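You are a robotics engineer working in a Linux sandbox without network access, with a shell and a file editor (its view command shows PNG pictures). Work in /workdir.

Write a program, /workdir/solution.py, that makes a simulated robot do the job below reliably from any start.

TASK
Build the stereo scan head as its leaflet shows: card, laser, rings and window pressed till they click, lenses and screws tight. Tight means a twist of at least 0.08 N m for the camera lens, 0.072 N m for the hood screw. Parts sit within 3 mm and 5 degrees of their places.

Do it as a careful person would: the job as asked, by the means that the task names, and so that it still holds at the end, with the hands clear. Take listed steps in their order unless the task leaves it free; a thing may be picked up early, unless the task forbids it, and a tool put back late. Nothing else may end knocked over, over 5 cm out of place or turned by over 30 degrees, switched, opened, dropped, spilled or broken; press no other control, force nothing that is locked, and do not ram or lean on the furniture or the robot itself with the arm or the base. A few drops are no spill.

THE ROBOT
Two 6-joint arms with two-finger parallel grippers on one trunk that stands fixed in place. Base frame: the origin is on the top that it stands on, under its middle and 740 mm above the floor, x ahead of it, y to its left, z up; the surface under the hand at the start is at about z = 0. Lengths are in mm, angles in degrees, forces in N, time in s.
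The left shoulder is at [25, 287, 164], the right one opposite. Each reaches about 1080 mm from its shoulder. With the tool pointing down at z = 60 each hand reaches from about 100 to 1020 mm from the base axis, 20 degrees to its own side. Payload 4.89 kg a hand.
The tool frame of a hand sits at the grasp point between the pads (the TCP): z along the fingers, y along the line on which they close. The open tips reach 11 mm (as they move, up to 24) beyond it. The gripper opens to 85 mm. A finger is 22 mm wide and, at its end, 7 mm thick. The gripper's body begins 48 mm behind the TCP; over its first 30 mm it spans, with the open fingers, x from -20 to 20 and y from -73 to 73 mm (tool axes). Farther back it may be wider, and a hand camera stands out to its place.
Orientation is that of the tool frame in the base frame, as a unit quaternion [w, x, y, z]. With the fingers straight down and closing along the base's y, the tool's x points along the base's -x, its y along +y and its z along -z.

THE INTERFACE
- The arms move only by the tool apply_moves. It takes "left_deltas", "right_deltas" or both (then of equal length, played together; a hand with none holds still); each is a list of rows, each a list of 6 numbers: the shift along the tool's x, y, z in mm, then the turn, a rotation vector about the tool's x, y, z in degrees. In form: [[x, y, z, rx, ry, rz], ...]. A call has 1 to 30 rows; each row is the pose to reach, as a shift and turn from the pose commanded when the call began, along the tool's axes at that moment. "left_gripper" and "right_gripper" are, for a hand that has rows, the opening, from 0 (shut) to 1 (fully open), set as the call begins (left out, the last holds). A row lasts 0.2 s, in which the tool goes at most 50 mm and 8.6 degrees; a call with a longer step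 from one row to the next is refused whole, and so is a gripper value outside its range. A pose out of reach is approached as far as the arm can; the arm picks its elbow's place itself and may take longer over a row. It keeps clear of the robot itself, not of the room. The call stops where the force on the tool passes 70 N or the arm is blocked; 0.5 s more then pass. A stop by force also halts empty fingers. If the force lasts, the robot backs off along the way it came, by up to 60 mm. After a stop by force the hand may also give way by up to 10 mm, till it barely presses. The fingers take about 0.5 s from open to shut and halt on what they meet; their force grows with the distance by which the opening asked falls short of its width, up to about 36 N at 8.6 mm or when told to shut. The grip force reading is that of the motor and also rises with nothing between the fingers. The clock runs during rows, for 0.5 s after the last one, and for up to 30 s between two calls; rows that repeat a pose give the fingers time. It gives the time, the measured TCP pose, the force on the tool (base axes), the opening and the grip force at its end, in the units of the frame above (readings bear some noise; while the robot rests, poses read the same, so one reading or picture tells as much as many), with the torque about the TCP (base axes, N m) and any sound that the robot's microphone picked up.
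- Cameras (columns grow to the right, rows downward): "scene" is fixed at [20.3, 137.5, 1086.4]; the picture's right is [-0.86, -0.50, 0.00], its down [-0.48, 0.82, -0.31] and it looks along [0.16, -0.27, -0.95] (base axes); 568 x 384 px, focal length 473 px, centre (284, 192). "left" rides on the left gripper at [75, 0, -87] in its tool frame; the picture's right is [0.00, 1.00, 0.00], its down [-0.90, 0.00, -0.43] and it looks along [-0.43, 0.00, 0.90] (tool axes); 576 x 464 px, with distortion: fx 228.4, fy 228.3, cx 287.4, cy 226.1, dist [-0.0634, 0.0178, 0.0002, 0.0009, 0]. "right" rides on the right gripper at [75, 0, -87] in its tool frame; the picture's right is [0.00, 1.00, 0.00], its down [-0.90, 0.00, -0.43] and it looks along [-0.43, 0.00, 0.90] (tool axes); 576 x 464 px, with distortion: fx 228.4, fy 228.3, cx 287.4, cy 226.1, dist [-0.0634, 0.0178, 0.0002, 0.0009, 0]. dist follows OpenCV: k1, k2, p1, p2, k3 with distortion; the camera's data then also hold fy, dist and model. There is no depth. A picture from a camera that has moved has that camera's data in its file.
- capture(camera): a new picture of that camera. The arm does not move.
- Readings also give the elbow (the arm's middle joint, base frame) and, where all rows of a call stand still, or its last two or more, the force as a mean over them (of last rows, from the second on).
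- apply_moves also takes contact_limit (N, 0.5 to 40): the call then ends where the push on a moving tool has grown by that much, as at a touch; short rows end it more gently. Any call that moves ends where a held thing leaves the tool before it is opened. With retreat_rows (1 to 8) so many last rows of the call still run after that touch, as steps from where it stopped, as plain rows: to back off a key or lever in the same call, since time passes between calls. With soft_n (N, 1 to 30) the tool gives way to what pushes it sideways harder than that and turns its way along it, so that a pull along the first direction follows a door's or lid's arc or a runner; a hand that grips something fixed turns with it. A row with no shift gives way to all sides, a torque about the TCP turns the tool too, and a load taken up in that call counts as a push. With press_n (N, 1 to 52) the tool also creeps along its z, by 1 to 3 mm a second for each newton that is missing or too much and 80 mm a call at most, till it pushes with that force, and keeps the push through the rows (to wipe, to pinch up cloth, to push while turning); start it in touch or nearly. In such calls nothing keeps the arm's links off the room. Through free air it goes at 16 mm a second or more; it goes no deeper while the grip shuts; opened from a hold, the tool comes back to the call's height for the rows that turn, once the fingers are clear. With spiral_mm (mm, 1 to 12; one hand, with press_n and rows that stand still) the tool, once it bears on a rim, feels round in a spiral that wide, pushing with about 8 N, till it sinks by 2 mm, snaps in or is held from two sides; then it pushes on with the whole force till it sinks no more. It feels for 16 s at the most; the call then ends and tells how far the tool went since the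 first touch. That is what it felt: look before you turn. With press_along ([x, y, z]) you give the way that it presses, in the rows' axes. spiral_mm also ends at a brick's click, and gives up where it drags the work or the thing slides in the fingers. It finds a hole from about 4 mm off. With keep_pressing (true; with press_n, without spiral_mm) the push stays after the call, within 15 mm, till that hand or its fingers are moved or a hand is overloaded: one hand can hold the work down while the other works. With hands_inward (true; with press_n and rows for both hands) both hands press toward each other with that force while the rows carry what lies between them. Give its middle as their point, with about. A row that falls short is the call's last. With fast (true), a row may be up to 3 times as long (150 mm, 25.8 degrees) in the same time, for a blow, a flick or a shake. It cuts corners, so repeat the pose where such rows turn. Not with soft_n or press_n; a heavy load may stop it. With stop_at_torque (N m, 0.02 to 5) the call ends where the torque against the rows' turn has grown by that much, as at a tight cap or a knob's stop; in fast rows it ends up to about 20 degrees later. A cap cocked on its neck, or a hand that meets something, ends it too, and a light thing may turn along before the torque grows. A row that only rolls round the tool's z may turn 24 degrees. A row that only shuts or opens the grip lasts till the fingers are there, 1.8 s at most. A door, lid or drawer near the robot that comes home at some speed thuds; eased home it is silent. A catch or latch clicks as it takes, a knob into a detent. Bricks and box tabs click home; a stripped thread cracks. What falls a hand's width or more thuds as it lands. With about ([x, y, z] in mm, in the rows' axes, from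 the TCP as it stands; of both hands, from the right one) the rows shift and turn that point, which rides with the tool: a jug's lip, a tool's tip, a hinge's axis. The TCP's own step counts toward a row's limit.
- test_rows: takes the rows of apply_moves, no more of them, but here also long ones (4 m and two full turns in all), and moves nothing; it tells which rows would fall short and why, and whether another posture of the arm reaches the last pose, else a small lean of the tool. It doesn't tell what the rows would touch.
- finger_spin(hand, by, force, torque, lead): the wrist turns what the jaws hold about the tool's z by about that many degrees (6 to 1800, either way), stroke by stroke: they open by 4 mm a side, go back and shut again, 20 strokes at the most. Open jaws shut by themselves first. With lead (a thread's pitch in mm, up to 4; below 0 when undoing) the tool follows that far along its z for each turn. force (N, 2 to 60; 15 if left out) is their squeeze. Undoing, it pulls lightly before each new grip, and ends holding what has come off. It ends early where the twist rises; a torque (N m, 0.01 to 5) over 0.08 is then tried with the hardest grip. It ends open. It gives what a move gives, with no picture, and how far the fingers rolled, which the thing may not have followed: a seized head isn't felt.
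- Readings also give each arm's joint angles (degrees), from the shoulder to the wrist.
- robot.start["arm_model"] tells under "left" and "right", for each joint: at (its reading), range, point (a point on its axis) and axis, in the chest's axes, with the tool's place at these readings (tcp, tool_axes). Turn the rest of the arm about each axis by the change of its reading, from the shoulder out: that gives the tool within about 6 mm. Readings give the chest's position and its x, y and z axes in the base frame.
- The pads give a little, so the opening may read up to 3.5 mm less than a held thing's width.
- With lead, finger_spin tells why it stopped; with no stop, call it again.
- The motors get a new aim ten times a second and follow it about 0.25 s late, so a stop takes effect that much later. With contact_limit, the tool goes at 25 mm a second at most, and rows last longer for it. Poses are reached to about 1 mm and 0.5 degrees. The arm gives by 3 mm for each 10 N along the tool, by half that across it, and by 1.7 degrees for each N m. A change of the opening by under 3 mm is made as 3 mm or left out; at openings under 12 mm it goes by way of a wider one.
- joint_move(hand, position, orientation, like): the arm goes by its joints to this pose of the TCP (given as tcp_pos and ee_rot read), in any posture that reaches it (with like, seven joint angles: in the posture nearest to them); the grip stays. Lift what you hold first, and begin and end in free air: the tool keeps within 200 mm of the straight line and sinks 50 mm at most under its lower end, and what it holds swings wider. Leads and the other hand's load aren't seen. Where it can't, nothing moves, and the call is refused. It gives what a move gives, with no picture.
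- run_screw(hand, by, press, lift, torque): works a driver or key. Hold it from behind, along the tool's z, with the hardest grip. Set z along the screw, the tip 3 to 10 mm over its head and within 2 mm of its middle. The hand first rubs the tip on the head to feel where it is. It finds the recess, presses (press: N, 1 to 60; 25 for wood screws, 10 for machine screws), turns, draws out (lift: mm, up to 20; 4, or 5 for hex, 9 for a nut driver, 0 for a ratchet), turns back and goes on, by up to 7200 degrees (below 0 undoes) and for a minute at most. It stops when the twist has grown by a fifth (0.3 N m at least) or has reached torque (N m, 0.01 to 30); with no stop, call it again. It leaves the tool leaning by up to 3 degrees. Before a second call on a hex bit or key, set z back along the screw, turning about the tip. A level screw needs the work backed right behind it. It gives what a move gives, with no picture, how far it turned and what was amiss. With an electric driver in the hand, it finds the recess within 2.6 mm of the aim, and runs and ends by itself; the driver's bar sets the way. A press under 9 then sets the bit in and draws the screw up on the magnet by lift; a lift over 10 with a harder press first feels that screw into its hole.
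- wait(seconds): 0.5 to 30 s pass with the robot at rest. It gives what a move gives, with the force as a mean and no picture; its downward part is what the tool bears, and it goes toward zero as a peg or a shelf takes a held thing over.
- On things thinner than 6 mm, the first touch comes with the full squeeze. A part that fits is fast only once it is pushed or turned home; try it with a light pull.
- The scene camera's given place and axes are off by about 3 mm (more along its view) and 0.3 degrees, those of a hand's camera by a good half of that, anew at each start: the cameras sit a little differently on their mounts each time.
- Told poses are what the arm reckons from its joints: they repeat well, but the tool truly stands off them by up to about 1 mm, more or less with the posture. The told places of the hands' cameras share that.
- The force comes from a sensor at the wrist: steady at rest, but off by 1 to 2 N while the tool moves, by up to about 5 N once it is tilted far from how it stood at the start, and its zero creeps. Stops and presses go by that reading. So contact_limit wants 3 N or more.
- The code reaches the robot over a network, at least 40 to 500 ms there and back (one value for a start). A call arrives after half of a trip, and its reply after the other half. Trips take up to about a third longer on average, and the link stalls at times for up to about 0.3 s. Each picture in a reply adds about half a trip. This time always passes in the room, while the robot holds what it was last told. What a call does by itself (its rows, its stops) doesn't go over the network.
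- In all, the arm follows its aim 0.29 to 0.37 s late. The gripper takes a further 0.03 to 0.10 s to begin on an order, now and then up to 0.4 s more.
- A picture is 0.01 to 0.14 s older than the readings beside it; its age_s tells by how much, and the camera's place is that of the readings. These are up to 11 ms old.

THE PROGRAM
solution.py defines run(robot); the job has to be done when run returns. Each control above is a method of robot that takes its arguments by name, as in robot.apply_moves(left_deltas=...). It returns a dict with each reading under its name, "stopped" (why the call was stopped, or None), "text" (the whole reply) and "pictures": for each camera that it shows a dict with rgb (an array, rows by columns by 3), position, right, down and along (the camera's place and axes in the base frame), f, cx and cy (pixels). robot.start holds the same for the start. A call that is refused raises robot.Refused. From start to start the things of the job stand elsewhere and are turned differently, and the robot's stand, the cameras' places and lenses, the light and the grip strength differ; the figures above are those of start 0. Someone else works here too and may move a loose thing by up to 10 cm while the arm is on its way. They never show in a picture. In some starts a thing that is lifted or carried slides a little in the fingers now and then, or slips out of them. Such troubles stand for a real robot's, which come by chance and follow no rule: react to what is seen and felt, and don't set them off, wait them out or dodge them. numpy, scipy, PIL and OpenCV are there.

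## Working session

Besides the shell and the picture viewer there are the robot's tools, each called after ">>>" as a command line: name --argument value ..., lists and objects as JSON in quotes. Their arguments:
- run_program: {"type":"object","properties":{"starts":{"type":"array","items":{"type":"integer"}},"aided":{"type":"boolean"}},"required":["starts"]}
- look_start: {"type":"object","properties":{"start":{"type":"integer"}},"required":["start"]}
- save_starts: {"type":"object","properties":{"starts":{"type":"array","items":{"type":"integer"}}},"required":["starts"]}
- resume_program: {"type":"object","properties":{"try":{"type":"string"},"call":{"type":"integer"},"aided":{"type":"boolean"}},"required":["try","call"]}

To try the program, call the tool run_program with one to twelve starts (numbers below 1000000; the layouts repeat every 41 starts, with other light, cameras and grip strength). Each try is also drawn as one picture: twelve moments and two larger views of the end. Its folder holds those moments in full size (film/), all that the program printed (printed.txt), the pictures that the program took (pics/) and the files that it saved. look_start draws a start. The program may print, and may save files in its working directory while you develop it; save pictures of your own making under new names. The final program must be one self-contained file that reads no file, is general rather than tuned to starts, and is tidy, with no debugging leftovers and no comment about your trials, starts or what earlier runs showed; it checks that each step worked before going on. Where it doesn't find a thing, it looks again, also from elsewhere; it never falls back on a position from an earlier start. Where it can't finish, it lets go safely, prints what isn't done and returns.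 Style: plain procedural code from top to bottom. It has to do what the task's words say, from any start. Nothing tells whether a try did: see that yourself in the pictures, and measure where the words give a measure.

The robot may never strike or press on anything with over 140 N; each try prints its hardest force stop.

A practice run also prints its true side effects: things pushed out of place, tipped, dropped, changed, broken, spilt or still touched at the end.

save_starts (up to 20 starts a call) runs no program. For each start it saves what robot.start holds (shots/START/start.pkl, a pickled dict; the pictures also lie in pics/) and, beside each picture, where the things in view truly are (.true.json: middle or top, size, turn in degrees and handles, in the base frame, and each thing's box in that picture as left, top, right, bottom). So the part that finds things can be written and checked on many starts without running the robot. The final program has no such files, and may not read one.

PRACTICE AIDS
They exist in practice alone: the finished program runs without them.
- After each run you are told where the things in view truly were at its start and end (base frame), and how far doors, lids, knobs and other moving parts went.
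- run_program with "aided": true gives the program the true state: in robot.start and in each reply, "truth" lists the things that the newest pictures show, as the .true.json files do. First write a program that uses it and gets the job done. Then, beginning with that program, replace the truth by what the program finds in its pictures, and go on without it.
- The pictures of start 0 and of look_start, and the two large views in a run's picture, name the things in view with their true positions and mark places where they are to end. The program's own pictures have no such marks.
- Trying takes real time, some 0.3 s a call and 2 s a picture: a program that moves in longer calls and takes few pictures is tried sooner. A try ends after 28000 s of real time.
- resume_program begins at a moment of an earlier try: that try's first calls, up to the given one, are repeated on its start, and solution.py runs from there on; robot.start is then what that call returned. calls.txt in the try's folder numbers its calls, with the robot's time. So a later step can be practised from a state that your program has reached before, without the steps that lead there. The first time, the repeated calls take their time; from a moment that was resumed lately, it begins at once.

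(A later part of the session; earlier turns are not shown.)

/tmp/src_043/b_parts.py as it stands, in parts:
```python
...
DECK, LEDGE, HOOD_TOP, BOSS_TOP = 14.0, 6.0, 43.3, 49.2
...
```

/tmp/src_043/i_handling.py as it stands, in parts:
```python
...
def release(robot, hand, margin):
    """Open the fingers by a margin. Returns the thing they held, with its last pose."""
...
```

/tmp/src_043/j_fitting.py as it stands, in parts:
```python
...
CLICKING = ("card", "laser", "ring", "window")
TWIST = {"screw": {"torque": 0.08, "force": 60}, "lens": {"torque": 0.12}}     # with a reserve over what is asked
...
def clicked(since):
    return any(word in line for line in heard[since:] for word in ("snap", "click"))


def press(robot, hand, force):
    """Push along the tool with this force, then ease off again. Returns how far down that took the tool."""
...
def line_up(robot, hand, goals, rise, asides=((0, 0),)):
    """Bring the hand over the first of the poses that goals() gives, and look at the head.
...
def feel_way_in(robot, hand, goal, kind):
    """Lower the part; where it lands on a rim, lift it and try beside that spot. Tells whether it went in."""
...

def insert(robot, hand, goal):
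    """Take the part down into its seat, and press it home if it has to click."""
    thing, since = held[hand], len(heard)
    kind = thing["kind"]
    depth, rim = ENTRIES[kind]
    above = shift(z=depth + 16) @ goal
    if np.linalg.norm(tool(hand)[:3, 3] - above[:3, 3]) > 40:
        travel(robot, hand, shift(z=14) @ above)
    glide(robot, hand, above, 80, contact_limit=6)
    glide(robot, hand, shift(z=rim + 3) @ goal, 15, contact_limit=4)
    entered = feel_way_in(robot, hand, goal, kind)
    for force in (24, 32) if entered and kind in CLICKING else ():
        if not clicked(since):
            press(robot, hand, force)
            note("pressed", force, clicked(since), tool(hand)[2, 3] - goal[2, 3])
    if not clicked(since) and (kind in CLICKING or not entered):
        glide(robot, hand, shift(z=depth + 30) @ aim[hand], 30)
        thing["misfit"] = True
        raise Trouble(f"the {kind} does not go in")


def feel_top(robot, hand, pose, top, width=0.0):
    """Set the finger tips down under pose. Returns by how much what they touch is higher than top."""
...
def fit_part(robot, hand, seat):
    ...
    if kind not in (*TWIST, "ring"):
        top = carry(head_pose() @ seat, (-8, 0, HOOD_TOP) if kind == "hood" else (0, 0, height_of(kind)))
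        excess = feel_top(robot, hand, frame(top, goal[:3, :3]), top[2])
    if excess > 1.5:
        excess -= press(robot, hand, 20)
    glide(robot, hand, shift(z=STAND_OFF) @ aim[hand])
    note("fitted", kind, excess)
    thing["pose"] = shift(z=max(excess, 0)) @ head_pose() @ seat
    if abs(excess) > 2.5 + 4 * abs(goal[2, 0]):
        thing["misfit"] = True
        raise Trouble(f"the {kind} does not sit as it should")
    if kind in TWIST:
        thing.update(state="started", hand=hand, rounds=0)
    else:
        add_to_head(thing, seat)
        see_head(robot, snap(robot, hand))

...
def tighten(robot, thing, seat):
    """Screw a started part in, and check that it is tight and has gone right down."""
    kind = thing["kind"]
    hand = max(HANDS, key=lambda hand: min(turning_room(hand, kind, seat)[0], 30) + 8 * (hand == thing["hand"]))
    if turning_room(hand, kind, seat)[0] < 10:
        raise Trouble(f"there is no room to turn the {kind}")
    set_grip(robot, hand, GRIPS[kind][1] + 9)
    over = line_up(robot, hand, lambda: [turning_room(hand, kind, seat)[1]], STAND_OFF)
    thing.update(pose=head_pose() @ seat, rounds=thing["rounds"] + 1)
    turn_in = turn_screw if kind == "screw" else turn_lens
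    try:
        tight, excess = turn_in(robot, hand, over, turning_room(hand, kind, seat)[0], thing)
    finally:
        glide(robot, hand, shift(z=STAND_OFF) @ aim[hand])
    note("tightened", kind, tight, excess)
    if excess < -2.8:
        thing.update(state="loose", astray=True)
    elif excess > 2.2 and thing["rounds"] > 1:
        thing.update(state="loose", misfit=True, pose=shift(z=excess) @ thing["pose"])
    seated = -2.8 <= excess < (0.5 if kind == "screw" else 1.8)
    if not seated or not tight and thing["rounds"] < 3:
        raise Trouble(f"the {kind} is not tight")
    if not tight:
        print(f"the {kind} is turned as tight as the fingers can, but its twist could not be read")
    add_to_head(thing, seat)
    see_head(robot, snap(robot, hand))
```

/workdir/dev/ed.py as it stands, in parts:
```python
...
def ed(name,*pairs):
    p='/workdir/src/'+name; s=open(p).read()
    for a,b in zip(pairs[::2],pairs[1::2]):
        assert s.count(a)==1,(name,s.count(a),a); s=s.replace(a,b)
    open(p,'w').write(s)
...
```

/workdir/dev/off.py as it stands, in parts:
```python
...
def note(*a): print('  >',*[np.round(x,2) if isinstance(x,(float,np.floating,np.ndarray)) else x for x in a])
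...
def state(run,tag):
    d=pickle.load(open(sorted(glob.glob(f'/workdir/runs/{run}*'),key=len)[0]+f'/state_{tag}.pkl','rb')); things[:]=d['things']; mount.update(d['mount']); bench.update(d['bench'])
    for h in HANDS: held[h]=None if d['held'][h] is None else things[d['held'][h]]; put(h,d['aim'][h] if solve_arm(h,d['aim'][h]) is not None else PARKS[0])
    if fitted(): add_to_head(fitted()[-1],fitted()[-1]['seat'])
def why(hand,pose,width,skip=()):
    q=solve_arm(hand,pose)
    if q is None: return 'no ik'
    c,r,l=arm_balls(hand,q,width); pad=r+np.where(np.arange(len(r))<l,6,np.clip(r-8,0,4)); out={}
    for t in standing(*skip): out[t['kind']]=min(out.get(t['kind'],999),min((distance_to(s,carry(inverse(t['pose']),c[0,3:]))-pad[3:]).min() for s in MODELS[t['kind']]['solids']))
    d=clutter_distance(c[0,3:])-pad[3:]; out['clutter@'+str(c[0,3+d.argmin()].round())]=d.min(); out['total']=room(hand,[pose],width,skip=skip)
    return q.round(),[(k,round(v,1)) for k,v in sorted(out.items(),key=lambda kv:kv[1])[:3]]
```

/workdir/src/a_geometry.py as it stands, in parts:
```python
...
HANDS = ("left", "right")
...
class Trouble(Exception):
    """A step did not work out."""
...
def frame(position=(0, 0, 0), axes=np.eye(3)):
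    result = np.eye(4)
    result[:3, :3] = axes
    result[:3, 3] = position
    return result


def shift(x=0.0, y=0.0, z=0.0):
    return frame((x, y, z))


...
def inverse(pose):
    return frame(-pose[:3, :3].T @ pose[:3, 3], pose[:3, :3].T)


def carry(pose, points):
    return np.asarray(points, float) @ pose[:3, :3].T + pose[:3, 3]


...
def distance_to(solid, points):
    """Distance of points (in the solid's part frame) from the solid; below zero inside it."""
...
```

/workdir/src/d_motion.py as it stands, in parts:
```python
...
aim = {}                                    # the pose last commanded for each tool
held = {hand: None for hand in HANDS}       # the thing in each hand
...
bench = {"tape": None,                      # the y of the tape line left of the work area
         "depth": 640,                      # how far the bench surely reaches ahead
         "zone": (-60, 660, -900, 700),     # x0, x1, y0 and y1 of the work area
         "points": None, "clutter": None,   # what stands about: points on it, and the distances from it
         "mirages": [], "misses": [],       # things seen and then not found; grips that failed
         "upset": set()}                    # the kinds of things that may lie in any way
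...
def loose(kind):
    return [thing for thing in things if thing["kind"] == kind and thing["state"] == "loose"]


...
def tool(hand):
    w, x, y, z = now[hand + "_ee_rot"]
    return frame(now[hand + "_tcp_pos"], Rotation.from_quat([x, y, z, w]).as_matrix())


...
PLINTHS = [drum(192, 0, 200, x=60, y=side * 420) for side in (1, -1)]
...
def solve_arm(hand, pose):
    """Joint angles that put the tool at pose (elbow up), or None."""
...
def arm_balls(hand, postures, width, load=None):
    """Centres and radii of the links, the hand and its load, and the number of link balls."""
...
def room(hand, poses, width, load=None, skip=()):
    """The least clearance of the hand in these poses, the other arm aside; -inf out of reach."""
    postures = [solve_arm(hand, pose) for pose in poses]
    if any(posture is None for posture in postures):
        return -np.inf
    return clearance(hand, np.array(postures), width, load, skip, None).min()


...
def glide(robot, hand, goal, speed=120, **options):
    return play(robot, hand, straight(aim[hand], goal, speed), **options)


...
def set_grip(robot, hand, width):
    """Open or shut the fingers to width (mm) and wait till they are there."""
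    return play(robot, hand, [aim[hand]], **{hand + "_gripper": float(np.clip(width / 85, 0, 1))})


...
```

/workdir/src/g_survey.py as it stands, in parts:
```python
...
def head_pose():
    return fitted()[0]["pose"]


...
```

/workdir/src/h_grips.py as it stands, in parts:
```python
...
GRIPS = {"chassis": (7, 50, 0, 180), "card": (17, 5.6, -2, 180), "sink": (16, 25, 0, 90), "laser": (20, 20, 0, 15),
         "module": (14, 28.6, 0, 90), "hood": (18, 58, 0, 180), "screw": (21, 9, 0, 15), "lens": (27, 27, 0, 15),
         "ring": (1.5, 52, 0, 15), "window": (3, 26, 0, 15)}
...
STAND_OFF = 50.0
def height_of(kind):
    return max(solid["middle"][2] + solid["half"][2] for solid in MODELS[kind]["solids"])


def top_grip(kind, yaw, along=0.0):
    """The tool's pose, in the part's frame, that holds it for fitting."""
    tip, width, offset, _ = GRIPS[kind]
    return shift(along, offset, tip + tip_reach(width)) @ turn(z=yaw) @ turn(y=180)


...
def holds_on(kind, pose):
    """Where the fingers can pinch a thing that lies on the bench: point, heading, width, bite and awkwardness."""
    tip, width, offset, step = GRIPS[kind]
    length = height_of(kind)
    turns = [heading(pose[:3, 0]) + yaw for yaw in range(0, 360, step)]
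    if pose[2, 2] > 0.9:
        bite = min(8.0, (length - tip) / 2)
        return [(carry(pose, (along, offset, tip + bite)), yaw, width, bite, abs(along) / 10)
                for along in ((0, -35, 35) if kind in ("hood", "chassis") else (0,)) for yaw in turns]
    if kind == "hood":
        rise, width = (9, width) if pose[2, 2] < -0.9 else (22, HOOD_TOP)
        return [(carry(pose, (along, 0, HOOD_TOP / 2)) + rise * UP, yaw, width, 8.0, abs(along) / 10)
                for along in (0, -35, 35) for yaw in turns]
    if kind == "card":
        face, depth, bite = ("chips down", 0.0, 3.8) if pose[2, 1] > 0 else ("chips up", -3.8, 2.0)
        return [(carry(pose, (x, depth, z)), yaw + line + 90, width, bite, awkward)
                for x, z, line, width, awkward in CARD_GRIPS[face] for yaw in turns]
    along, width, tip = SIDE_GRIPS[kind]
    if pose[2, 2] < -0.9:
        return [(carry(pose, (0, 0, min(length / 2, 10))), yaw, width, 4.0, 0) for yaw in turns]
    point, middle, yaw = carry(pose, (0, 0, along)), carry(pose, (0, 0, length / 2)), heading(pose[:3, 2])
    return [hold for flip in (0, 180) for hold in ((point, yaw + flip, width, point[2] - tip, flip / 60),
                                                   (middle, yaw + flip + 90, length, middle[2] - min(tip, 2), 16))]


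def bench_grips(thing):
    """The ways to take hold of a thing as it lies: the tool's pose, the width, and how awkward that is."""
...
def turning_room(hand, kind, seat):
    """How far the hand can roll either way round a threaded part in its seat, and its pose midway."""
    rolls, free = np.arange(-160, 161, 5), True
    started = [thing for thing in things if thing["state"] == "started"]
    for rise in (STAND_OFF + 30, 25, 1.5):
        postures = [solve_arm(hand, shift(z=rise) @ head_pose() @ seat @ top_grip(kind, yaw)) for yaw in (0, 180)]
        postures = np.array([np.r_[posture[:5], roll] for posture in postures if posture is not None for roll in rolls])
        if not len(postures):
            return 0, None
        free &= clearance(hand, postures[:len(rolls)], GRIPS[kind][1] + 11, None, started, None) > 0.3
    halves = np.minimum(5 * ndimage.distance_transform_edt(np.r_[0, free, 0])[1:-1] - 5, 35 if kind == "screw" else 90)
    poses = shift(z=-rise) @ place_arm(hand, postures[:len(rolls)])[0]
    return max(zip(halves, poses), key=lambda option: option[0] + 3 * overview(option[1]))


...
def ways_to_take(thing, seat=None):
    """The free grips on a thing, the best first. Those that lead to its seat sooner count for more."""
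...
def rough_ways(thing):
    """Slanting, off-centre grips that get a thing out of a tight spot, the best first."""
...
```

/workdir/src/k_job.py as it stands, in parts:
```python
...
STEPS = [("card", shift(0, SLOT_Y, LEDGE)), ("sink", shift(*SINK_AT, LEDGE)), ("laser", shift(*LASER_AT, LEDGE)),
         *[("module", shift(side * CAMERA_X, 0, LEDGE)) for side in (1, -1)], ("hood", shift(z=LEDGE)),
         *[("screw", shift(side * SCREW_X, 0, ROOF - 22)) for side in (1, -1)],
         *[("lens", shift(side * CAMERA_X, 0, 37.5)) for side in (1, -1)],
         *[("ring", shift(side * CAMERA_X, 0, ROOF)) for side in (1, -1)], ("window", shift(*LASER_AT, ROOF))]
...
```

```bash
cd /workdir; cat src/g_survey.py
```

```text
# ---------------------------------------------------------------- taking stock

MIDDLE = np.array([320.0, -80.0, 0.0])      # where both hands reach well
EASIEST_FIRST = "chassis hood holder driver card module laser window ring lens sink screw".split()
# What to find again before a lost thing: the card may be in the holder, and the driver's shaft looks like a screw.
CHECKED_FIRST = {"card": "holder", "screw": "driver"}
# Where each hand's camera looks the bench over: x, y (from the tape), z and its lean towards the far side.
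OUTLOOKS = {"left": [(290, -40, 390, 35), (380, 10, 300, 0), (380, -190, 300, 0), (240, -190, 300, 0),
                     (110, -190, 300, 0), (100, 10, 300, 0), (240, 10, 300, 0)],
            "right": [(290, -490, 390, 35), (380, -570, 300, 0), (380, -380, 300, 0), (240, -380, 300, 0),
                      (100, -380, 300, 0), (100, -570, 300, 0), (240, -570, 300, 0)]}


def follow_tape(shots):
    """Find the yellow tape left of the work area, and by it the corner in which the bench stands, if it shows."""
    grid, marks = np.mgrid[-200:900:5, -500:620:4, 0:1][..., 0].transpose(1, 2, 0), False
    for shot in shots:
        yellow = sample(shot["layers"], project(shot, grid)) @ TINTS["yellow"]
        ridge = yellow - np.maximum(np.roll(yellow, 4, 1), np.roll(yellow, -4, 1))
        seen = in_view(shot, grid.reshape(-1, 3)).reshape(ridge.shape)
        marks |= ndimage.binary_opening(seen & (ridge > 0.12), np.ones((8, 1)))
    column = ndimage.uniform_filter1d(marks.sum(0, float), 3).argmax()
    if marks[:, column].sum() > 25:
        end, tape, _ = grid[marks[:, column], column][-1]
        bench.update(tape=tape, zone=(-60, 660, tape - 780, tape + 160), depth=max(bench["depth"], end - 5))
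        note("bench", end, tape)


def find_bench(robot):
    """Find out how the bench stands to the robot, looking to the sides if need be. Tells whether that worked."""
    follow_tape([develop(picture, name, tool(name if name in HANDS else "left"), 85, bench["zone"])
                 for name, picture in robot.start["pictures"].items()])
    for swing, hand in itertools.product((0, 50, -100), HANDS):
        if bench["tape"] is None:
            glide(robot, hand, aim[hand] @ turn(z=swing))
            follow_tape([snap(robot, hand)])
    return bench["tape"] is not None


def outlook(hand, eye, lean):
    """Two free poses side by side for a pair of pictures from about there."""
    for yaw, ahead in [(0, 0), (0, 50), *itertools.product((-40, 40, -80, 80), (0, 50))]:
        first = fingers_down(eye, yaw) @ shift(-ahead) @ turn(y=-lean) @ shift(-75, 0, 87)
        poses = [first, first @ shift(y=45 if hand == "right" else -45)]
        if room(hand, poses, 9) > 10:
            return poses
    raise Trouble(f"the {hand} hand cannot look from there")


def survey(robot, scatter):
    """Pairs of pictures from all over the bench, taken up to scatter (mm) beside the outlooks."""
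    pairs, left_over = [], []
    for hand in HANDS:
        set_grip(robot, hand, 9)
        for x, y, z, lean in OUTLOOKS[hand] + left_over:
            eye = (x, y + bench["tape"], z) + chance.uniform(-scatter, scatter, 3) * (1, 1, 0)
            try:
                first, second = outlook(hand, eye, lean)
                travel(robot, hand, first)
                shot = snap(robot, hand)
                glide(robot, hand, second, 200)
                pairs.append([shot, snap(robot, hand)])
            except Trouble:
                left_over.append((x, y, z, lean))
        park(robot, hand)
    if len(pairs) < 6:
        raise Trouble("the hands get no view of the bench")
    return pairs


def viewpoints(hand, point, height, count, aside=0):
    """Free poses that show the point to the hand's camera, from headings as far apart as may be."""
    poses = [fingers_down((point[0], point[1], height), yaw) @ shift(-30, aside) for yaw in range(-180, 180, 20)]
    poses = [pose for pose in poses if room(hand, [pose], opening(hand), held[hand]) > 15]
    poses.sort(key=lambda pose: solve_arm(hand, pose)[5])
    if len(poses) > count:
        poses = [poses[int((i + 0.5) * len(poses) / count)] for i in range(count)]
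    return poses[::-1] if joints(hand)[5] > 0 else poses


def calibrate(robot, hand, targets, shots):
    """Find how the camera sits on its mount, by looking at one thing from all sides."""
    for target in targets:
        poses = viewpoints(hand, target["pose"][:3, 3], 95, 4)
        if len(poses) < 4 or np.ptp([solve_arm(hand, pose)[5] for pose in poses]) < 120:
            continue
        views = best_shots([shot for shot in shots if shot["hand"] == hand], target["pose"][:3, 3], 3)
        for pose in poses:
            travel(robot, hand, pose)
            views.append(snap(robot, hand))
        _, share, _ = fit(MODELS[target["kind"]], target["pose"], views, (4, 4, 0, 0, 0, 2),
                          reaches=(10, 7, 4, 3, 2, 2), calibrate=True)
        note("calibrated", hand, target["kind"], round(share, 2), untwist(mount[hand]))
        if share > 0.45:
            return
        mount[hand] = np.eye(4)


def zone_round(point, reach):
    """The part of the bench (x0, x1, y0, y1) within that reach of a point."""
    low, high = np.reshape(bench["zone"], (2, 2)).T
    middle = np.clip(point[:2], low, high)
    return np.c_[np.maximum(middle - reach, low), np.minimum(middle + reach, high)].ravel()


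def mirages_at(thing):
    """How often such a thing has been seen at this place and then not found there."""
    middle = core_of(thing).mean(0)
    return sum(kind == thing["kind"] and np.linalg.norm(middle - spot) < 18 for kind, spot in bench["mirages"])


def mistrust(thing):
    bench["mirages"].append((thing["kind"], core_of(thing).mean(0)))


def recognise(kind, shots, zone, doubt=0.0, near=False):
    """Add the things of this kind that the pictures show and that are not yet accounted for.

    Only a kind that has been upset may lie in any way; unless seen from near by, it then counts as just glimpsed.
    """
    model, others, upset = MODELS[kind], standing(), kind in bench["upset"]
    found = sightings(kind, shots, zone, model["rests"][:None if upset else 1], others)
    if kind == "card":
        found = [sighting for sighting in found if sighting["pose"][2, 2] < 0.9] + cards_in_holder(shots)
    if kind == "hood" and upset:
        found += fallen_hoods(shots, zone, others)
    if upset and (near or max([sighting["score"] for sighting in found], default=0) < 0.8):
        found += strays(kind, shots, zone, others)
    for sighting in found:
        spots = carry(sighting["pose"], balls_of(model)[:, :3])
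        if not near and settled(kind, sighting["pose"])[2, 2] != model["rests"][0][2, 2]:
            sighting["score"] *= 0.93
        if sighting["pose"][2, 2] < -0.9:
            sighting["score"] *= 0.82
        if clutter_distance(spots * (1, 1, 0) + 78 * UP).min() < 12 and not near:
            sighting["score"] *= 0.6
        sighting["score"] *= 0.87 ** mirages_at(sighting) * (distance_from(ROBOT, spots.mean(0)) > 0)
    for sighting in sorted(found, key=lambda sighting: -sighting["score"]):
        wanted = model["count"] > sum(thing["kind"] == kind for thing in things)
        if not wanted or sighting["score"] <= model.get("sure", 0.6) - doubt:
            break
        beside = [other for other in standing() if other is not sighting.get("holder")]
        if play_under(sighting, beside) > -6 if "stray" in sighting else not covered(core_of(sighting), beside):
            things.append(dict(sighting, glimpsed=upset and not near and "holder" not in sighting))
            if near:
                locate(things[-1], sighting["pose"], shots)
            note("found", kind, sighting["score"], things[-1]["pose"][:3, 3], things[-1]["pose"][:3, 2], near, off_rest(things[-1]))


def core_of(thing):
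    """Points along the middle of a thing."""
    model = MODELS[thing["kind"]]
    return carry(thing["pose"], (balls_of(model)[:, :3] + middle_of(model)) / 2)


def cards_in_holder(shots):
    """The ways in which the card may stand in the holder's slot, with their scores."""
    found = []
    for holder in [thing for thing in things if thing["kind"] == "holder"]:
        views = best_shots(shots, holder["pose"][:3, 3], *MODELS["card"]["views"])
        for first, second in itertools.product((0, 180), repeat=2) if views else ():
            pose = holder["pose"] @ turn(z=first) @ shift(0, -24.6, 4) @ turn(z=second)
            sighting = judge(MODELS["card"], pose, views, screens_of([holder]), amid=True)
            found.append(dict(sighting, kind="card", state="loose", pose=pose, holder=holder))
    return found


def take_stock(robot):
    """Look the whole bench over: find the head, the loose things and whatever else stands about."""
    first_time = bench["clutter"] is None
    pairs = survey(robot, 0 if first_time else 45)
    shots = [shot for pair in pairs for shot in pair if shot["tool"][2, 2] < -0.95]
    things[:] = [thing for thing in things
                 if thing["state"] != "loose" or thing.get("misfit") and not thing.get("astray")]
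    bench["points"] = np.vstack([depth_points(*pair) for pair in pairs])
    if first_time:
        follow_tape([pair[0] for pair in pairs])
        map_clutter()
        targets = []
        for kind in ("chassis", "ring"):
            found = sightings(kind, shots[::2], bench["zone"], MODELS[kind]["rests"][:1])
            targets += sorted(found, key=lambda sighting: -sighting["share"])[:MODELS[kind]["count"]]
        for hand in HANDS:
            calibrate(robot, hand, [target for target in targets if target["share"] > 0.4], shots)
        bench["points"] = np.vstack([depth_points(*pair) for pair in pairs])
    elif fitted():
        find_head(best_shots(shots, head_pose()[:3, 3], 6) or shots)
    map_clutter()
    for doubt, kind in itertools.product((0.0, 0.13), EASIEST_FIRST):
        if MODELS[kind]["count"] > sum(thing["kind"] == kind for thing in things):
            recognise(kind, shots, bench["zone"], doubt)
    bench["mirages"] = [(kind, spot) for kind, spot in bench["mirages"] if loose(kind)]    # else start afresh
    map_clutter()


def look_round(robot, point, count=3, near=False):
    """Pictures of the bench round a point, by the hand that gets the better views; from near by they are aslant."""
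    options = []
    stations = [(0.0, point[2] + 95, 100), (0.0, point[2] + 95, -100), (0.1, point[2] + 135, 90)] if near else []
    stations += [(0.0, 170, 0), (0.25, 170, 0), (0.5, 190, 0)]
    for hand, (pull, height, aside) in itertools.product(HANDS, stations):
        blinkered = held[hand] is not None and held[hand]["kind"] == "hood"      # it sees only what lies to its sides
        poses = viewpoints(hand, point + pull * (MIDDLE - point), height, count, 130 if blinkered else aside)
        distance = np.linalg.norm(tool(hand)[:3, 3] - point)
        merit = len(poses) - 4 * pull - 0.8 * (held[hand] is not None) - distance / 2000
        if poses:
            merit += near * (np.ptp([solve_arm(hand, pose)[5] for pose in poses]) / 100 + 1.5 * (aside != 0))
            options.append((merit, hand, poses))
    if not options:
        raise Trouble("no hand gets a view of the place")
    _, hand, poses = max(options, key=lambda option: option[0])
    if held[hand] is None:
        set_grip(robot, hand, 9)
    shots = []
    for pose in poses:
        travel(robot, hand, pose)
        shots.append(snap(robot, hand))
    return shots


def seek(robot, thing):
    """Look for a thing round its last place, or from near by at one that has just been glimpsed."""
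    kind, near = thing["kind"], bool(thing.get("glimpsed"))
    point = carry(thing["pose"], middle_of(MODELS[kind]))
    shots = look_round(robot, point, 3 + near, near)
    forget(thing)
    if fitted() and np.linalg.norm(head_pose()[:3, 3] - point) < 200 and not track_head(shots):
        find_head(shots)
    zone = zone_round(point, 240 if not near else 130 if len(MODELS[kind]["key"]) > 3 else 70)
    if kind in CHECKED_FIRST and not near:
        known = [other for other in things if other["kind"] == CHECKED_FIRST[kind]]
        for other in known:
            forget(other)
        recognise(CHECKED_FIRST[kind], shots, zone)
        things.extend(known if all(other["kind"] != CHECKED_FIRST[kind] for other in things) else ())
    count = len(things)
    for doubt in (0.0, 0.13):
        if len(things) == count:
            recognise(kind, shots, zone, doubt, near)
    if near and len(things) == count:
        mistrust(thing)
    map_clutter()


# ---------------------------------------------------------------- keeping track of the head

EDGED = ("chassis", "sink", "laser", "module", "hood", "ring")     # the parts whose edges mark the head


def fitted():
    return sorted([thing for thing in things if thing["state"] == "fitted"], key=lambda thing: thing["rank"])


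def head_pose():
    return fitted()[0]["pose"]


def add_to_head(thing, seat):
    """Count the thing as part of the head, and rebuild the model of what the head looks like."""
    thing.update(pose=head_pose() @ seat if fitted() else thing["pose"], rank=thing.get("rank", len(fitted())))
    thing.update(state="fitted", seat=seat)
    parts, kinds = fitted(), [part["kind"] for part in fitted()]
    model = {"solids": [], "marks": [], "body": None if "hood" in kinds else "grey"}
    for part in parts[kinds.index("hood") if "hood" in kinds else 0:]:
        place = part["seat"][:3, 3]
        model["marks"] = [mark for mark in model["marks"] if np.linalg.norm((mark["middle"] - place)[:2]) > 1]
        for key in ("solids", "marks"):
            model[key] += [dict(solid, middle=solid["middle"] + place, edged=solid["edged"] and part["kind"] in EDGED)
                           for solid in MODELS[part["kind"]].get(key, ())]
    if "hood" in kinds:
        model["solids"][0] = block(234, 58, 0, LEDGE + HOOD_TOP, "light", corner=2)
    MODELS["head"] = model


def track_head(shots, guesses=()):
    """Follow the head by its edges, from its last pose or the guesses. Tells whether it was there."""
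    results = []
    for guess in [head_pose(), *guesses]:
        pose, share, count = fit(MODELS["head"], guess, shots, (3, 3, 0, 0, 0, 2), reaches=(7, 4, 2.5, 2))
        results.append((share * (count > 60) + 0.06 * (not results), pose))
        if results[-1][0] > 0.9:
            break
    share, pose = max(results, key=lambda result: result[0])
    note("head", share, len(results), count, untwist(inverse(head_pose()) @ pose))
    if share > 0.6:
        for part in fitted():
            part["pose"] = pose @ part["seat"]
    return share > 0.6


def find_head(shots):
    """Search the pictures for the head, within a hand's length of its last pose."""
    model, (x, y), yaw = MODELS["head"], head_pose()[:2, 3], heading(head_pose()[:3, 0])
    offsets, best = np.arange(-110, 111, 10), []
    for swing in range(-64, 65, 8):
        places = np.array(list(itertools.product(x + offsets, y + offsets, [yaw + swing])))
        scores = likeness(model, at_rest(places, shift()), shots[:3], 0.3)
        best.append((scores.max(), *places[scores.argmax()]))
    guesses = [climb(model, shift(), np.array(place[1:]), shots[:3], (3.0, 1.0), True)[0]
               for place in sorted(best)[-4:]]
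    return track_head(shots, [guess @ shift(x=along) for guess in guesses[::-1] for along in (0, -6, 6)])


def see_head(robot, shot):
    """Update the head's pose from this picture; if it is not there, look for it."""
    nearby = [head_pose() @ shift(x, y) for x, y in ((5, 0), (-5, 0), (0, 6), (0, -6), (11, 0), (-11, 0))]
    if not track_head([shot], nearby):
        if not find_head(look_round(robot, head_pose()[:3, 3])):
            raise Trouble("the head is not where it was")
        map_clutter()
```

```bash
cd /workdir; cat dev/ed.py; cat > /tmp/t21.py <<'E'
exec(open('/workdir/dev/off.py').read())
state('043_start21','7'); bench.update(tape=190,depth=640,misses=[])
for t in things: print(t['kind'],t['state'],t['pose'][:3,3].round(),t['pose'][:3,2].round(2))
t=loose('screw')[0]
seat=STEPS[7][1]
for w in ways_to_take(t,seat)[:12]: print(w['hand'],round(w['merit'],1),w['width'],w['opening'],w['pose'][:3,2].round(2),w['pose'][:3,1].round(2))
for hand in HANDS:
  for pose,width,awk in bench_grips(t):
    if solve_arm(hand,pose) is not None:
        path=[pose @ shift(z=-b) for b in (0,12,25,50)]
        print(hand,width,round(awk,1),pose[:3,2].round(2),[round(room(hand,path,width+m,skip=[t]),1) for m in (16,8)])
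for w in rough_ways(t)[:8]: print('rough',w['hand'],round(w['merit'],1),w['width'],round(w['opening']),w['pose'][:3,2].round(2),w['pose'][:3,1].round(2))
E
python3 /tmp/t21.py
```

```text
import sys
def ed(name,*pairs):
    p='/workdir/src/'+name; s=open(p).read()
    for a,b in zip(pairs[::2],pairs[1::2]):
        assert s.count(a)==1,(name,s.count(a),a); s=s.replace(a,b)
    open(p,'w').write(s)
def defn(name,fn,text):
    """replace (or delete) a top-level function"""
    import re
    p='/workdir/src/'+name; s=open(p).read()
    m=re.search(r'^def '+fn+r'\(.*?(?=^\S|\Z)',s,re.S|re.M)
    m=re.search(r'^def '+fn+r'\(.*\n(?:(?:[ \t].*)?\n)*',s,re.M); assert m,fn
    tail=s[m.end():]
    open(p,'w').write(s[:m.start()]+(text.strip('\n')+'\n'+('\n\n' if tail else '') if text.strip() else '')+tail)
chassis fitted [270. -93.   0.] [0. 0. 1.]
hood fitted [270. -93.   6.] [0. 0. 1.]
holder loose [ 363. -353.    0.] [0. 0. 1.]
driver loose [ 513. -175.    4.] [-0.05  1.    0.07]
card fitted [251. -99.   6.] [0. 0. 1.]
module fitted [ 290. -159.    6.] [0. 0. 1.]
module fitted [250. -28.   6.] [0. 0. 1.]
laser fitted [268. -73.   6.] [0. 0. 1.]
window loose [ 451. -284.    0.] [0. 0. 1.]
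ring loose [379. 125.   0.] [0. 0. 1.]
ring loose [222.  81.   0.] [0. 0. 1.]
lens loose [474. 123.  12.] [-0.34 -0.94  0.05]
lens loose [104. 115.  12.] [ 0.83 -0.55  0.05]
sink fitted [ 284. -112.    6.] [0. 0. 1.]
screw loose [ 171. -326.    2.] [ 0.86 -0.51  0.11]
screw fitted [240.   6.  27.] [0. 0. 1.]
left -8.1 26.0 42.0 [-0.33 -0.55 -0.77] [-0.86  0.51  0.  ]
right -8.8 26.0 42.0 [-0.33 -0.55 -0.77] [-0.86  0.51  0.  ]
left 4 0.0 [ 0. -0. -1.] [np.float64(-21.4), np.float64(-21.4)]
left 26.0 16.0 [ 0.  0. -1.] [np.float64(-33.7), np.float64(-33.7)]
left 4 3.0 [-0.  0. -1.] [np.float64(-21.4), np.float64(-21.4)]
left 26.0 16.0 [-0. -0. -1.] [np.float64(-24.7), np.float64(-24.7)]
left 4 6.3 [ 0.29 -0.17 -0.94] [np.float64(-28.1), np.float64(-28.0)]
left 26.0 22.3 [ 0.17  0.29 -0.94] [np.float64(-62.1), np.float64(-62.1)]
left 4 9.3 [-0.29  0.17 -0.94] [np.float64(-34.5), np.float64(-34.5)]
left 26.0 22.3 [-0.17 -0.29 -0.94] [np.float64(-0.5), np.float64(-0.5)]
left 4 6.3 [-0.29  0.17 -0.94] [np.float64(-34.5), np.float64(-34.5)]
left 26.0 22.3 [-0.17 -0.29 -0.94] [np.float64(-2.0), np.float64(-2.0)]
left 4 9.3 [ 0.29 -0.17 -0.94] [np.float64(-28.1), np.float64(-28.0)]
left 26.0 22.3 [ 0.17  0.29 -0.94] [np.float64(-62.1), np.float64(-62.1)]
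left 4 9.7 [ 0.55 -0.33 -0.77] [np.float64(-28.9), np.float64(-28.9)]
left 26.0 25.7 [ 0.33  0.55 -0.77] [-inf, -inf]
left 4 12.7 [-0.55  0.33 -0.77] [-inf, -inf]
left 26.0 25.7 [-0.33 -0.55 -0.77] [np.float64(-1.3), np.float64(-1.3)]
left 4 9.7 [-0.55  0.33 -0.77] [-inf, -inf]
left 26.0 25.7 [-0.33 -0.55 -0.77] [np.float64(13.9), np.float64(13.9)]
left 4 12.7 [ 0.55 -0.33 -0.77] [np.float64(-28.9), np.float64(-28.9)]
left 26.0 25.7 [ 0.33  0.55 -0.77] [-inf, -inf]
right 9 0.0 [-0.61  0.36 -0.71] [np.float64(-15.6), np.float64(-15.6)]
right 26.0 25.7 [-0.33 -0.55 -0.77] [np.float64(-1.3), np.float64(-1.3)]
right 4 9.7 [-0.55  0.33 -0.77] [np.float64(-46.4), np.float64(-46.4)]
right 26.0 25.7 [-0.33 -0.55 -0.77] [np.float64(25.2), np.float64(24.4)]
rough right 6.9 26.0 38 [-0.28 -0.33 -0.9 ] [-0.77  0.64  0.  ]
rough left 6.7 26.0 36 [-0.29 -0.41 -0.86] [-0.82  0.57  0.  ]
rough left 6.6 26.0 35 [-0.29 -0.46 -0.84] [ 0.85 -0.53 -0.  ]
rough right 6.5 26.0 36 [-0.39 -0.54 -0.75] [-0.81  0.59  0.  ]
rough left 6.4 26.0 35 [-0.29 -0.52 -0.8 ] [-0.87  0.49  0.  ]
rough left 6.3 26.0 34 [-0.3  -0.52 -0.8 ] [ 0.86 -0.51 -0.  ]
rough left 6.3 26.0 39 [-0.42 -0.46 -0.78] [-0.73  0.68  0.  ]
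rough right 6.3 26.0 35 [-0.26 -0.41 -0.87] [ 0.85 -0.53 -0.  ]
```

```bash
cd /workdir; cat > /tmp/t21.py <<'E'
exec(open('/workdir/dev/off.py').read())
state('043_start21','7'); bench.update(tape=190,depth=640,misses=[])
t=loose('screw')[0]
seat=STEPS[7][1]
def why2(hand,pose,width,skip):
    q=solve_arm(hand,pose)
    if q is None: return None
    c,r,l=arm_balls(hand,q,width)
    d=distance_to(PLINTHS[1],c[0,l-6:])-r[l-6:]
    i=d.argmin()
    return why(hand,pose,width,skip),'plinth',round(d.min(),1),i-6,c[0,l-6+i].round()
for hand in HANDS:
  for pose,width,awk in bench_grips(t):
    if width<10 and solve_arm(hand,pose) is not None:
        print(hand,width,round(awk,1),pose[:3,2].round(2),pose[:3,0].round(2),why2(hand,pose,width+8,[t]))
E
python3 /tmp/t21.py; ls runs/043_start21 | head -30; ls runs/043_start21/pics | wc -l
```

```text
left 4 0.0 [ 0. -0. -1.] [-0.86  0.51 -0.  ] ((array([ 71.,  46.,  74., 120.,  90.,  41.]), [('total', np.float64(-21.4)), ('hood', np.float64(88.9)), ('chassis', np.float64(111.5))]), 'plinth', np.float64(-12.9), np.int64(40), array([ 146., -379.,   90.]))
left 4 3.0 [-0.  0. -1.] [ 0.86 -0.51 -0.  ] ((array([  71.,   46.,   74.,  120.,   90., -139.]), [('total', np.float64(-21.4)), ('hood', np.float64(88.9)), ('holder', np.float64(106.0))]), 'plinth', np.float64(-12.9), np.int64(24), array([ 146., -379.,   90.]))
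left 4 6.3 [ 0.29 -0.17 -0.94] [-0.81  0.48 -0.34] ((array([ 76.,  43.,  85., 143., 104.,  43.]), [('total', np.float64(-23.6)), ('hood', np.float64(96.9)), ('chassis', np.float64(116.9))]), 'plinth', np.float64(-23.6), np.int64(40), array([ 126., -367.,   88.]))
left 4 9.3 [-0.29  0.17 -0.94] [ 0.81 -0.48 -0.34] ((array([  67.,   53.,   58.,   94.,   78., -145.]), [('total', np.float64(-34.5)), ('holder', np.float64(66.5)), ('hood', np.float64(84.3))]), 'plinth', np.float64(1.7), np.int64(24), array([ 166., -391.,   88.]))
left 4 6.3 [-0.29  0.17 -0.94] [-0.81  0.48  0.34] ((array([67., 53., 58., 94., 78., 35.]), [('total', np.float64(-34.5)), ('hood', np.float64(84.3)), ('holder', np.float64(89.8))]), 'plinth', np.float64(1.7), np.int64(40), array([ 166., -391.,   88.]))
left 4 9.3 [ 0.29 -0.17 -0.94] [ 0.81 -0.48  0.34] ((array([  76.,   43.,   85.,  143.,  104., -137.]), [('total', np.float64(-23.6)), ('hood', np.float64(96.9)), ('chassis', np.float64(116.9))]), 'plinth', np.float64(-23.6), np.int64(24), array([ 126., -367.,   88.]))
left 4 9.7 [ 0.55 -0.33 -0.77] [-0.66  0.39 -0.64] ((array([ 81.,  46.,  93., 167., 120.,  42.]), [('total', np.float64(-28.9)), ('hood', np.float64(90.1)), ('card', np.float64(100.2))]), 'plinth', np.float64(-28.9), np.int64(40), array([ 103., -354.,   76.]))
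left 4 12.7 [-0.55  0.33 -0.77] [ 0.66 -0.39 -0.64] ((array([  64.,   67.,   32.,   64.,   69., -153.]), [('total', np.float64(2.6)), ('holder', np.float64(21.9)), ('hood', np.float64(82.4))]), 'plinth', np.float64(21.4), np.int64(24), array([ 188., -404.,   76.]))
left 4 9.7 [-0.55  0.33 -0.77] [-0.66  0.39  0.64] ((array([64., 67., 32., 64., 69., 27.]), [('total', np.float64(2.6)), ('holder', np.float64(52.4)), ('hood', np.float64(82.4))]), 'plinth', np.float64(21.4), np.int64(40), array([ 188., -404.,   76.]))
left 4 12.7 [ 0.55 -0.33 -0.77] [ 0.66 -0.39  0.64] ((array([  81.,   46.,   93.,  167.,  120., -138.]), [('total', np.float64(-28.9)), ('hood', np.float64(90.1)), ('card', np.float64(100.2))]), 'plinth', np.float64(-28.9), np.int64(24), array([ 103., -354.,   76.]))
right 9 0.0 [-0.61  0.36 -0.71] [-0.61  0.36  0.71] ((array([-30.,  -6., 151., 100.,  90.,   0.]), [('total', np.float64(-15.6)), ('holder', np.float64(32.2)), ('hood', np.float64(90.1))]), 'plinth', np.float64(36.5), np.int64(31), array([ 181., -351.,   19.]))
right 4 9.7 [-0.55  0.33 -0.77] [-0.66  0.39  0.64] ((array([-30., -15., 155., 100.,  89.,   1.]), [('total', np.float64(-46.4)), ('holder', np.float64(52.4)), ('hood', np.float64(82.4))]), 'plinth', np.float64(21.4), np.int64(40), array([ 188., -404.,   76.]))
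calls.txt
film
film.png
log.txt
pics
printed.txt
sh
solution.py
state_0.pkl
state_1.pkl
state_2.pkl
state_3.pkl
state_4.pkl
state_5.pkl
state_6.pkl
state_7.pkl
state_8.pkl
444
```

```bash
cd /workdir; python3 - <<'E'
import sys; sys.path.insert(0,'dev')
from ed import *
ed('h_grips.py',
'''    return [hold for flip in (0, 180) for hold in ((point, yaw + flip, width, point[2] - tip, flip / 60),
                                                   (middle, yaw + flip + 90, length, middle[2] - min(tip, 2), 16))]
''','''    across = [(point, yaw + flip, width, point[2] - tip, flip / 60) for flip in (0, 180)]
    lengthwise = [(middle, yaw + flip, length, middle[2] - min(tip, 2), 16) for flip in (90, 270)]
    return across if kind == "screw" else across + lengthwise
''')
ed('j_fitting.py',
'''    thing, since = held[hand], len(heard)
    kind = thing["kind"]
    depth, rim''','''    thing, since = held[hand], len(heard)
    kind = thing["kind"]
    depth, rim''',
'''    """Take the part down into its seat, and press it home if it has to click."""''',
'''    """Take the part down into its seat, and press it if it has to click. Tells whether it has clicked."""''',
'''    entered = feel_way_in(robot, hand, goal, kind)
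    for force in (24, 32) if entered and kind in CLICKING else ():
        if not clicked(since):
            press(robot, hand, force)
            note("pressed", force, clicked(since), tool(hand)[2, 3] - goal[2, 3])
    if not clicked(since) and (kind in CLICKING or not entered):
        glide(robot, hand, shift(z=depth + 30) @ aim[hand], 30)
        thing["misfit"] = True
        raise Trouble(f"the {kind} does not go in")
''','''    if not feel_way_in(robot, hand, goal, kind) and not clicked(since):
        glide(robot, hand, shift(z=depth + 30) @ aim[hand], 30)
        thing["misfit"] = True
        raise Trouble(f"the {kind} does not go in")
    if kind in CLICKING and not clicked(since):
        press(robot, hand, 24)
        note("pressed", 24, clicked(since), tool(hand)[2, 3] - goal[2, 3])
    return clicked(since)
''',
'''    insert(robot, hand, goal)
    release(robot, hand, 7)
    glide(robot, hand, shift(z=8) @ aim[hand], 40)
    excess = 0.0
    if kind not in (*TWIST, "ring"):
        top = carry(head_pose() @ seat, (-8, 0, HOOD_TOP) if kind == "hood" else (0, 0, height_of(kind)))
        excess = feel_top(robot, hand, frame(top, goal[:3, :3]), top[2])
    if excess > 1.5:
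        excess -= press(robot, hand, 20)
''','''    home = insert(robot, hand, goal) or kind not in CLICKING
    release(robot, hand, 7)
    glide(robot, hand, shift(z=8) @ aim[hand], 40)
    excess, since = 0.0, len(heard)
    if kind not in TWIST and not (kind == "ring" and home):
        top = carry(head_pose() @ seat, (-8, 0, HOOD_TOP) if kind == "hood" else (0, 0, height_of(kind)))
        excess = feel_top(robot, hand, frame(top, goal[:3, :3]), top[2], 35 * (kind == "ring"))
    for force in (22, 34) if kind in CLICKING else (20,):
        if excess > 1.5 or not home:
            excess -= press(robot, hand, force)
            home = home or clicked(since)
            note("pressed top", force, home, excess)
''',
'''    if abs(excess) > 2.5 + 4 * abs(goal[2, 0]):''','''    if abs(excess) > 2.5 + 4 * abs(goal[2, 0]) or not home:''',
'''    if turning_room(hand, kind, seat)[0] < 10:
        raise Trouble(f"there is no room to turn the {kind}")
    set_grip(robot, hand, GRIPS[kind][1] + 9)
    over = line_up(robot, hand, lambda: [turning_room(hand, kind, seat)[1]], STAND_OFF)
''','''    half, over = turning_room(hand, kind, seat)
    if half < 10:
        raise Trouble(f"there is no room to turn the {kind}")
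    set_grip(robot, hand, GRIPS[kind][1] + 9)
    chosen = inverse(head_pose()) @ over
    over = line_up(robot, hand, lambda: [turning_room(hand, kind, seat)[1], head_pose() @ chosen], STAND_OFF)
''',
'''turn_in(robot, hand, over, turning_room(hand, kind, seat)[0], thing)''','''turn_in(robot, hand, over, min(half, turning_room(hand, kind, seat)[0]), thing)''')
E
cat dev/lib.py | tail -8; cat > /tmp/t21.py <<'E'
exec(open('/workdir/dev/off.py').read())
state('043_start21','7'); bench.update(tape=190,depth=640,misses=[])
t=loose('screw')[0]
seat=STEPS[7][1]
print(ways_to_take(t,seat))
for w in rough_ways(t)[:8]: print('rough',w['hand'],round(w['merit'],1),w['width'],round(w['opening']),w['pose'][:3,2].round(2),w['pose'][:3,1].round(2))
E
python3 /tmp/t21.py
```

```text
    P=carry(pose,marks[:,:3]); N=marks[:,3:6]@pose[:3,:3].T; F=np.zeros(len(P)); W=np.zeros(len(P))
    for s in shots:
        facing=(unit(camera(s)[:3,3]-P)*N).sum(-1); px=project(s,P)[None]
        w=np.where(halo,ramp(np.abs(facing),0.45,0.25),ramp(facing,0.15,0.6))*sample(unhidden(s),px)[0]
        f=np.array([sample(colours_of(s)[c],px[:,i:i+1])[0,0] for i,c in enumerate(colour)])
        f[halo]=(1-f[halo])*(0.5+0.5*sample(colours_of(s)[-1],px)[0][halo]); F+=w*f; W+=w
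    return ' '.join(f"{g}:{COLOURS[colour[group==g][0]]}{F[group==g].sum()/W[group==g].sum():.2f}/{W[group==g].sum()/len(shots):.0f}" for g in np.unique(group) if W[group==g].sum()>0.5)
bench.update(tape=190.0,depth=690,zone=(-60,660,-560,360)); BENCH=bench['zone']
[]
rough left 5.7 4 15 [-0.64  0.25 -0.73] [-0.37 -0.93  0.  ]
rough left 5.3 4 14 [-0.64  0.29 -0.71] [-0.41 -0.91  0.  ]
rough left 5.1 4 20 [-0.67  0.14 -0.73] [ 0.2   0.98 -0.  ]
rough left 4.8 4 20 [-0.61  0.11 -0.78] [-0.18 -0.98  0.  ]
rough left 4.7 4 23 [-0.61  0.06 -0.79] [ 0.09  1.   -0.  ]
rough left 4.5 4 25 [-0.62  0.01 -0.78] [-0.01 -1.    0.  ]
rough left 4.0 4 17 [-0.62  0.21 -0.75] [ 0.32  0.95 -0.  ]
rough left 3.6 4 15 [-0.57  0.24 -0.78] [-0.39 -0.92  0.  ]
```

```bash
cd /workdir; python3 - <<'E'
import sys; sys.path.insert(0,'dev')
from ed import *
ed('h_grips.py','''            return 0, None
''','''            return 0, head_pose() @ seat @ top_grip(kind, 0)
''')
E
dev/build /tmp/final.py; python3 -m pyflakes /tmp/final.py; awk 'length>120' /tmp/final.py | head; dev/mk 2400; rm -rf /tmp/src_044; cp -r src /tmp/src_044
```

```text
/tmp/final.py 2415 lines; long: 0
ok
python3.13: No module named pyflakes
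```

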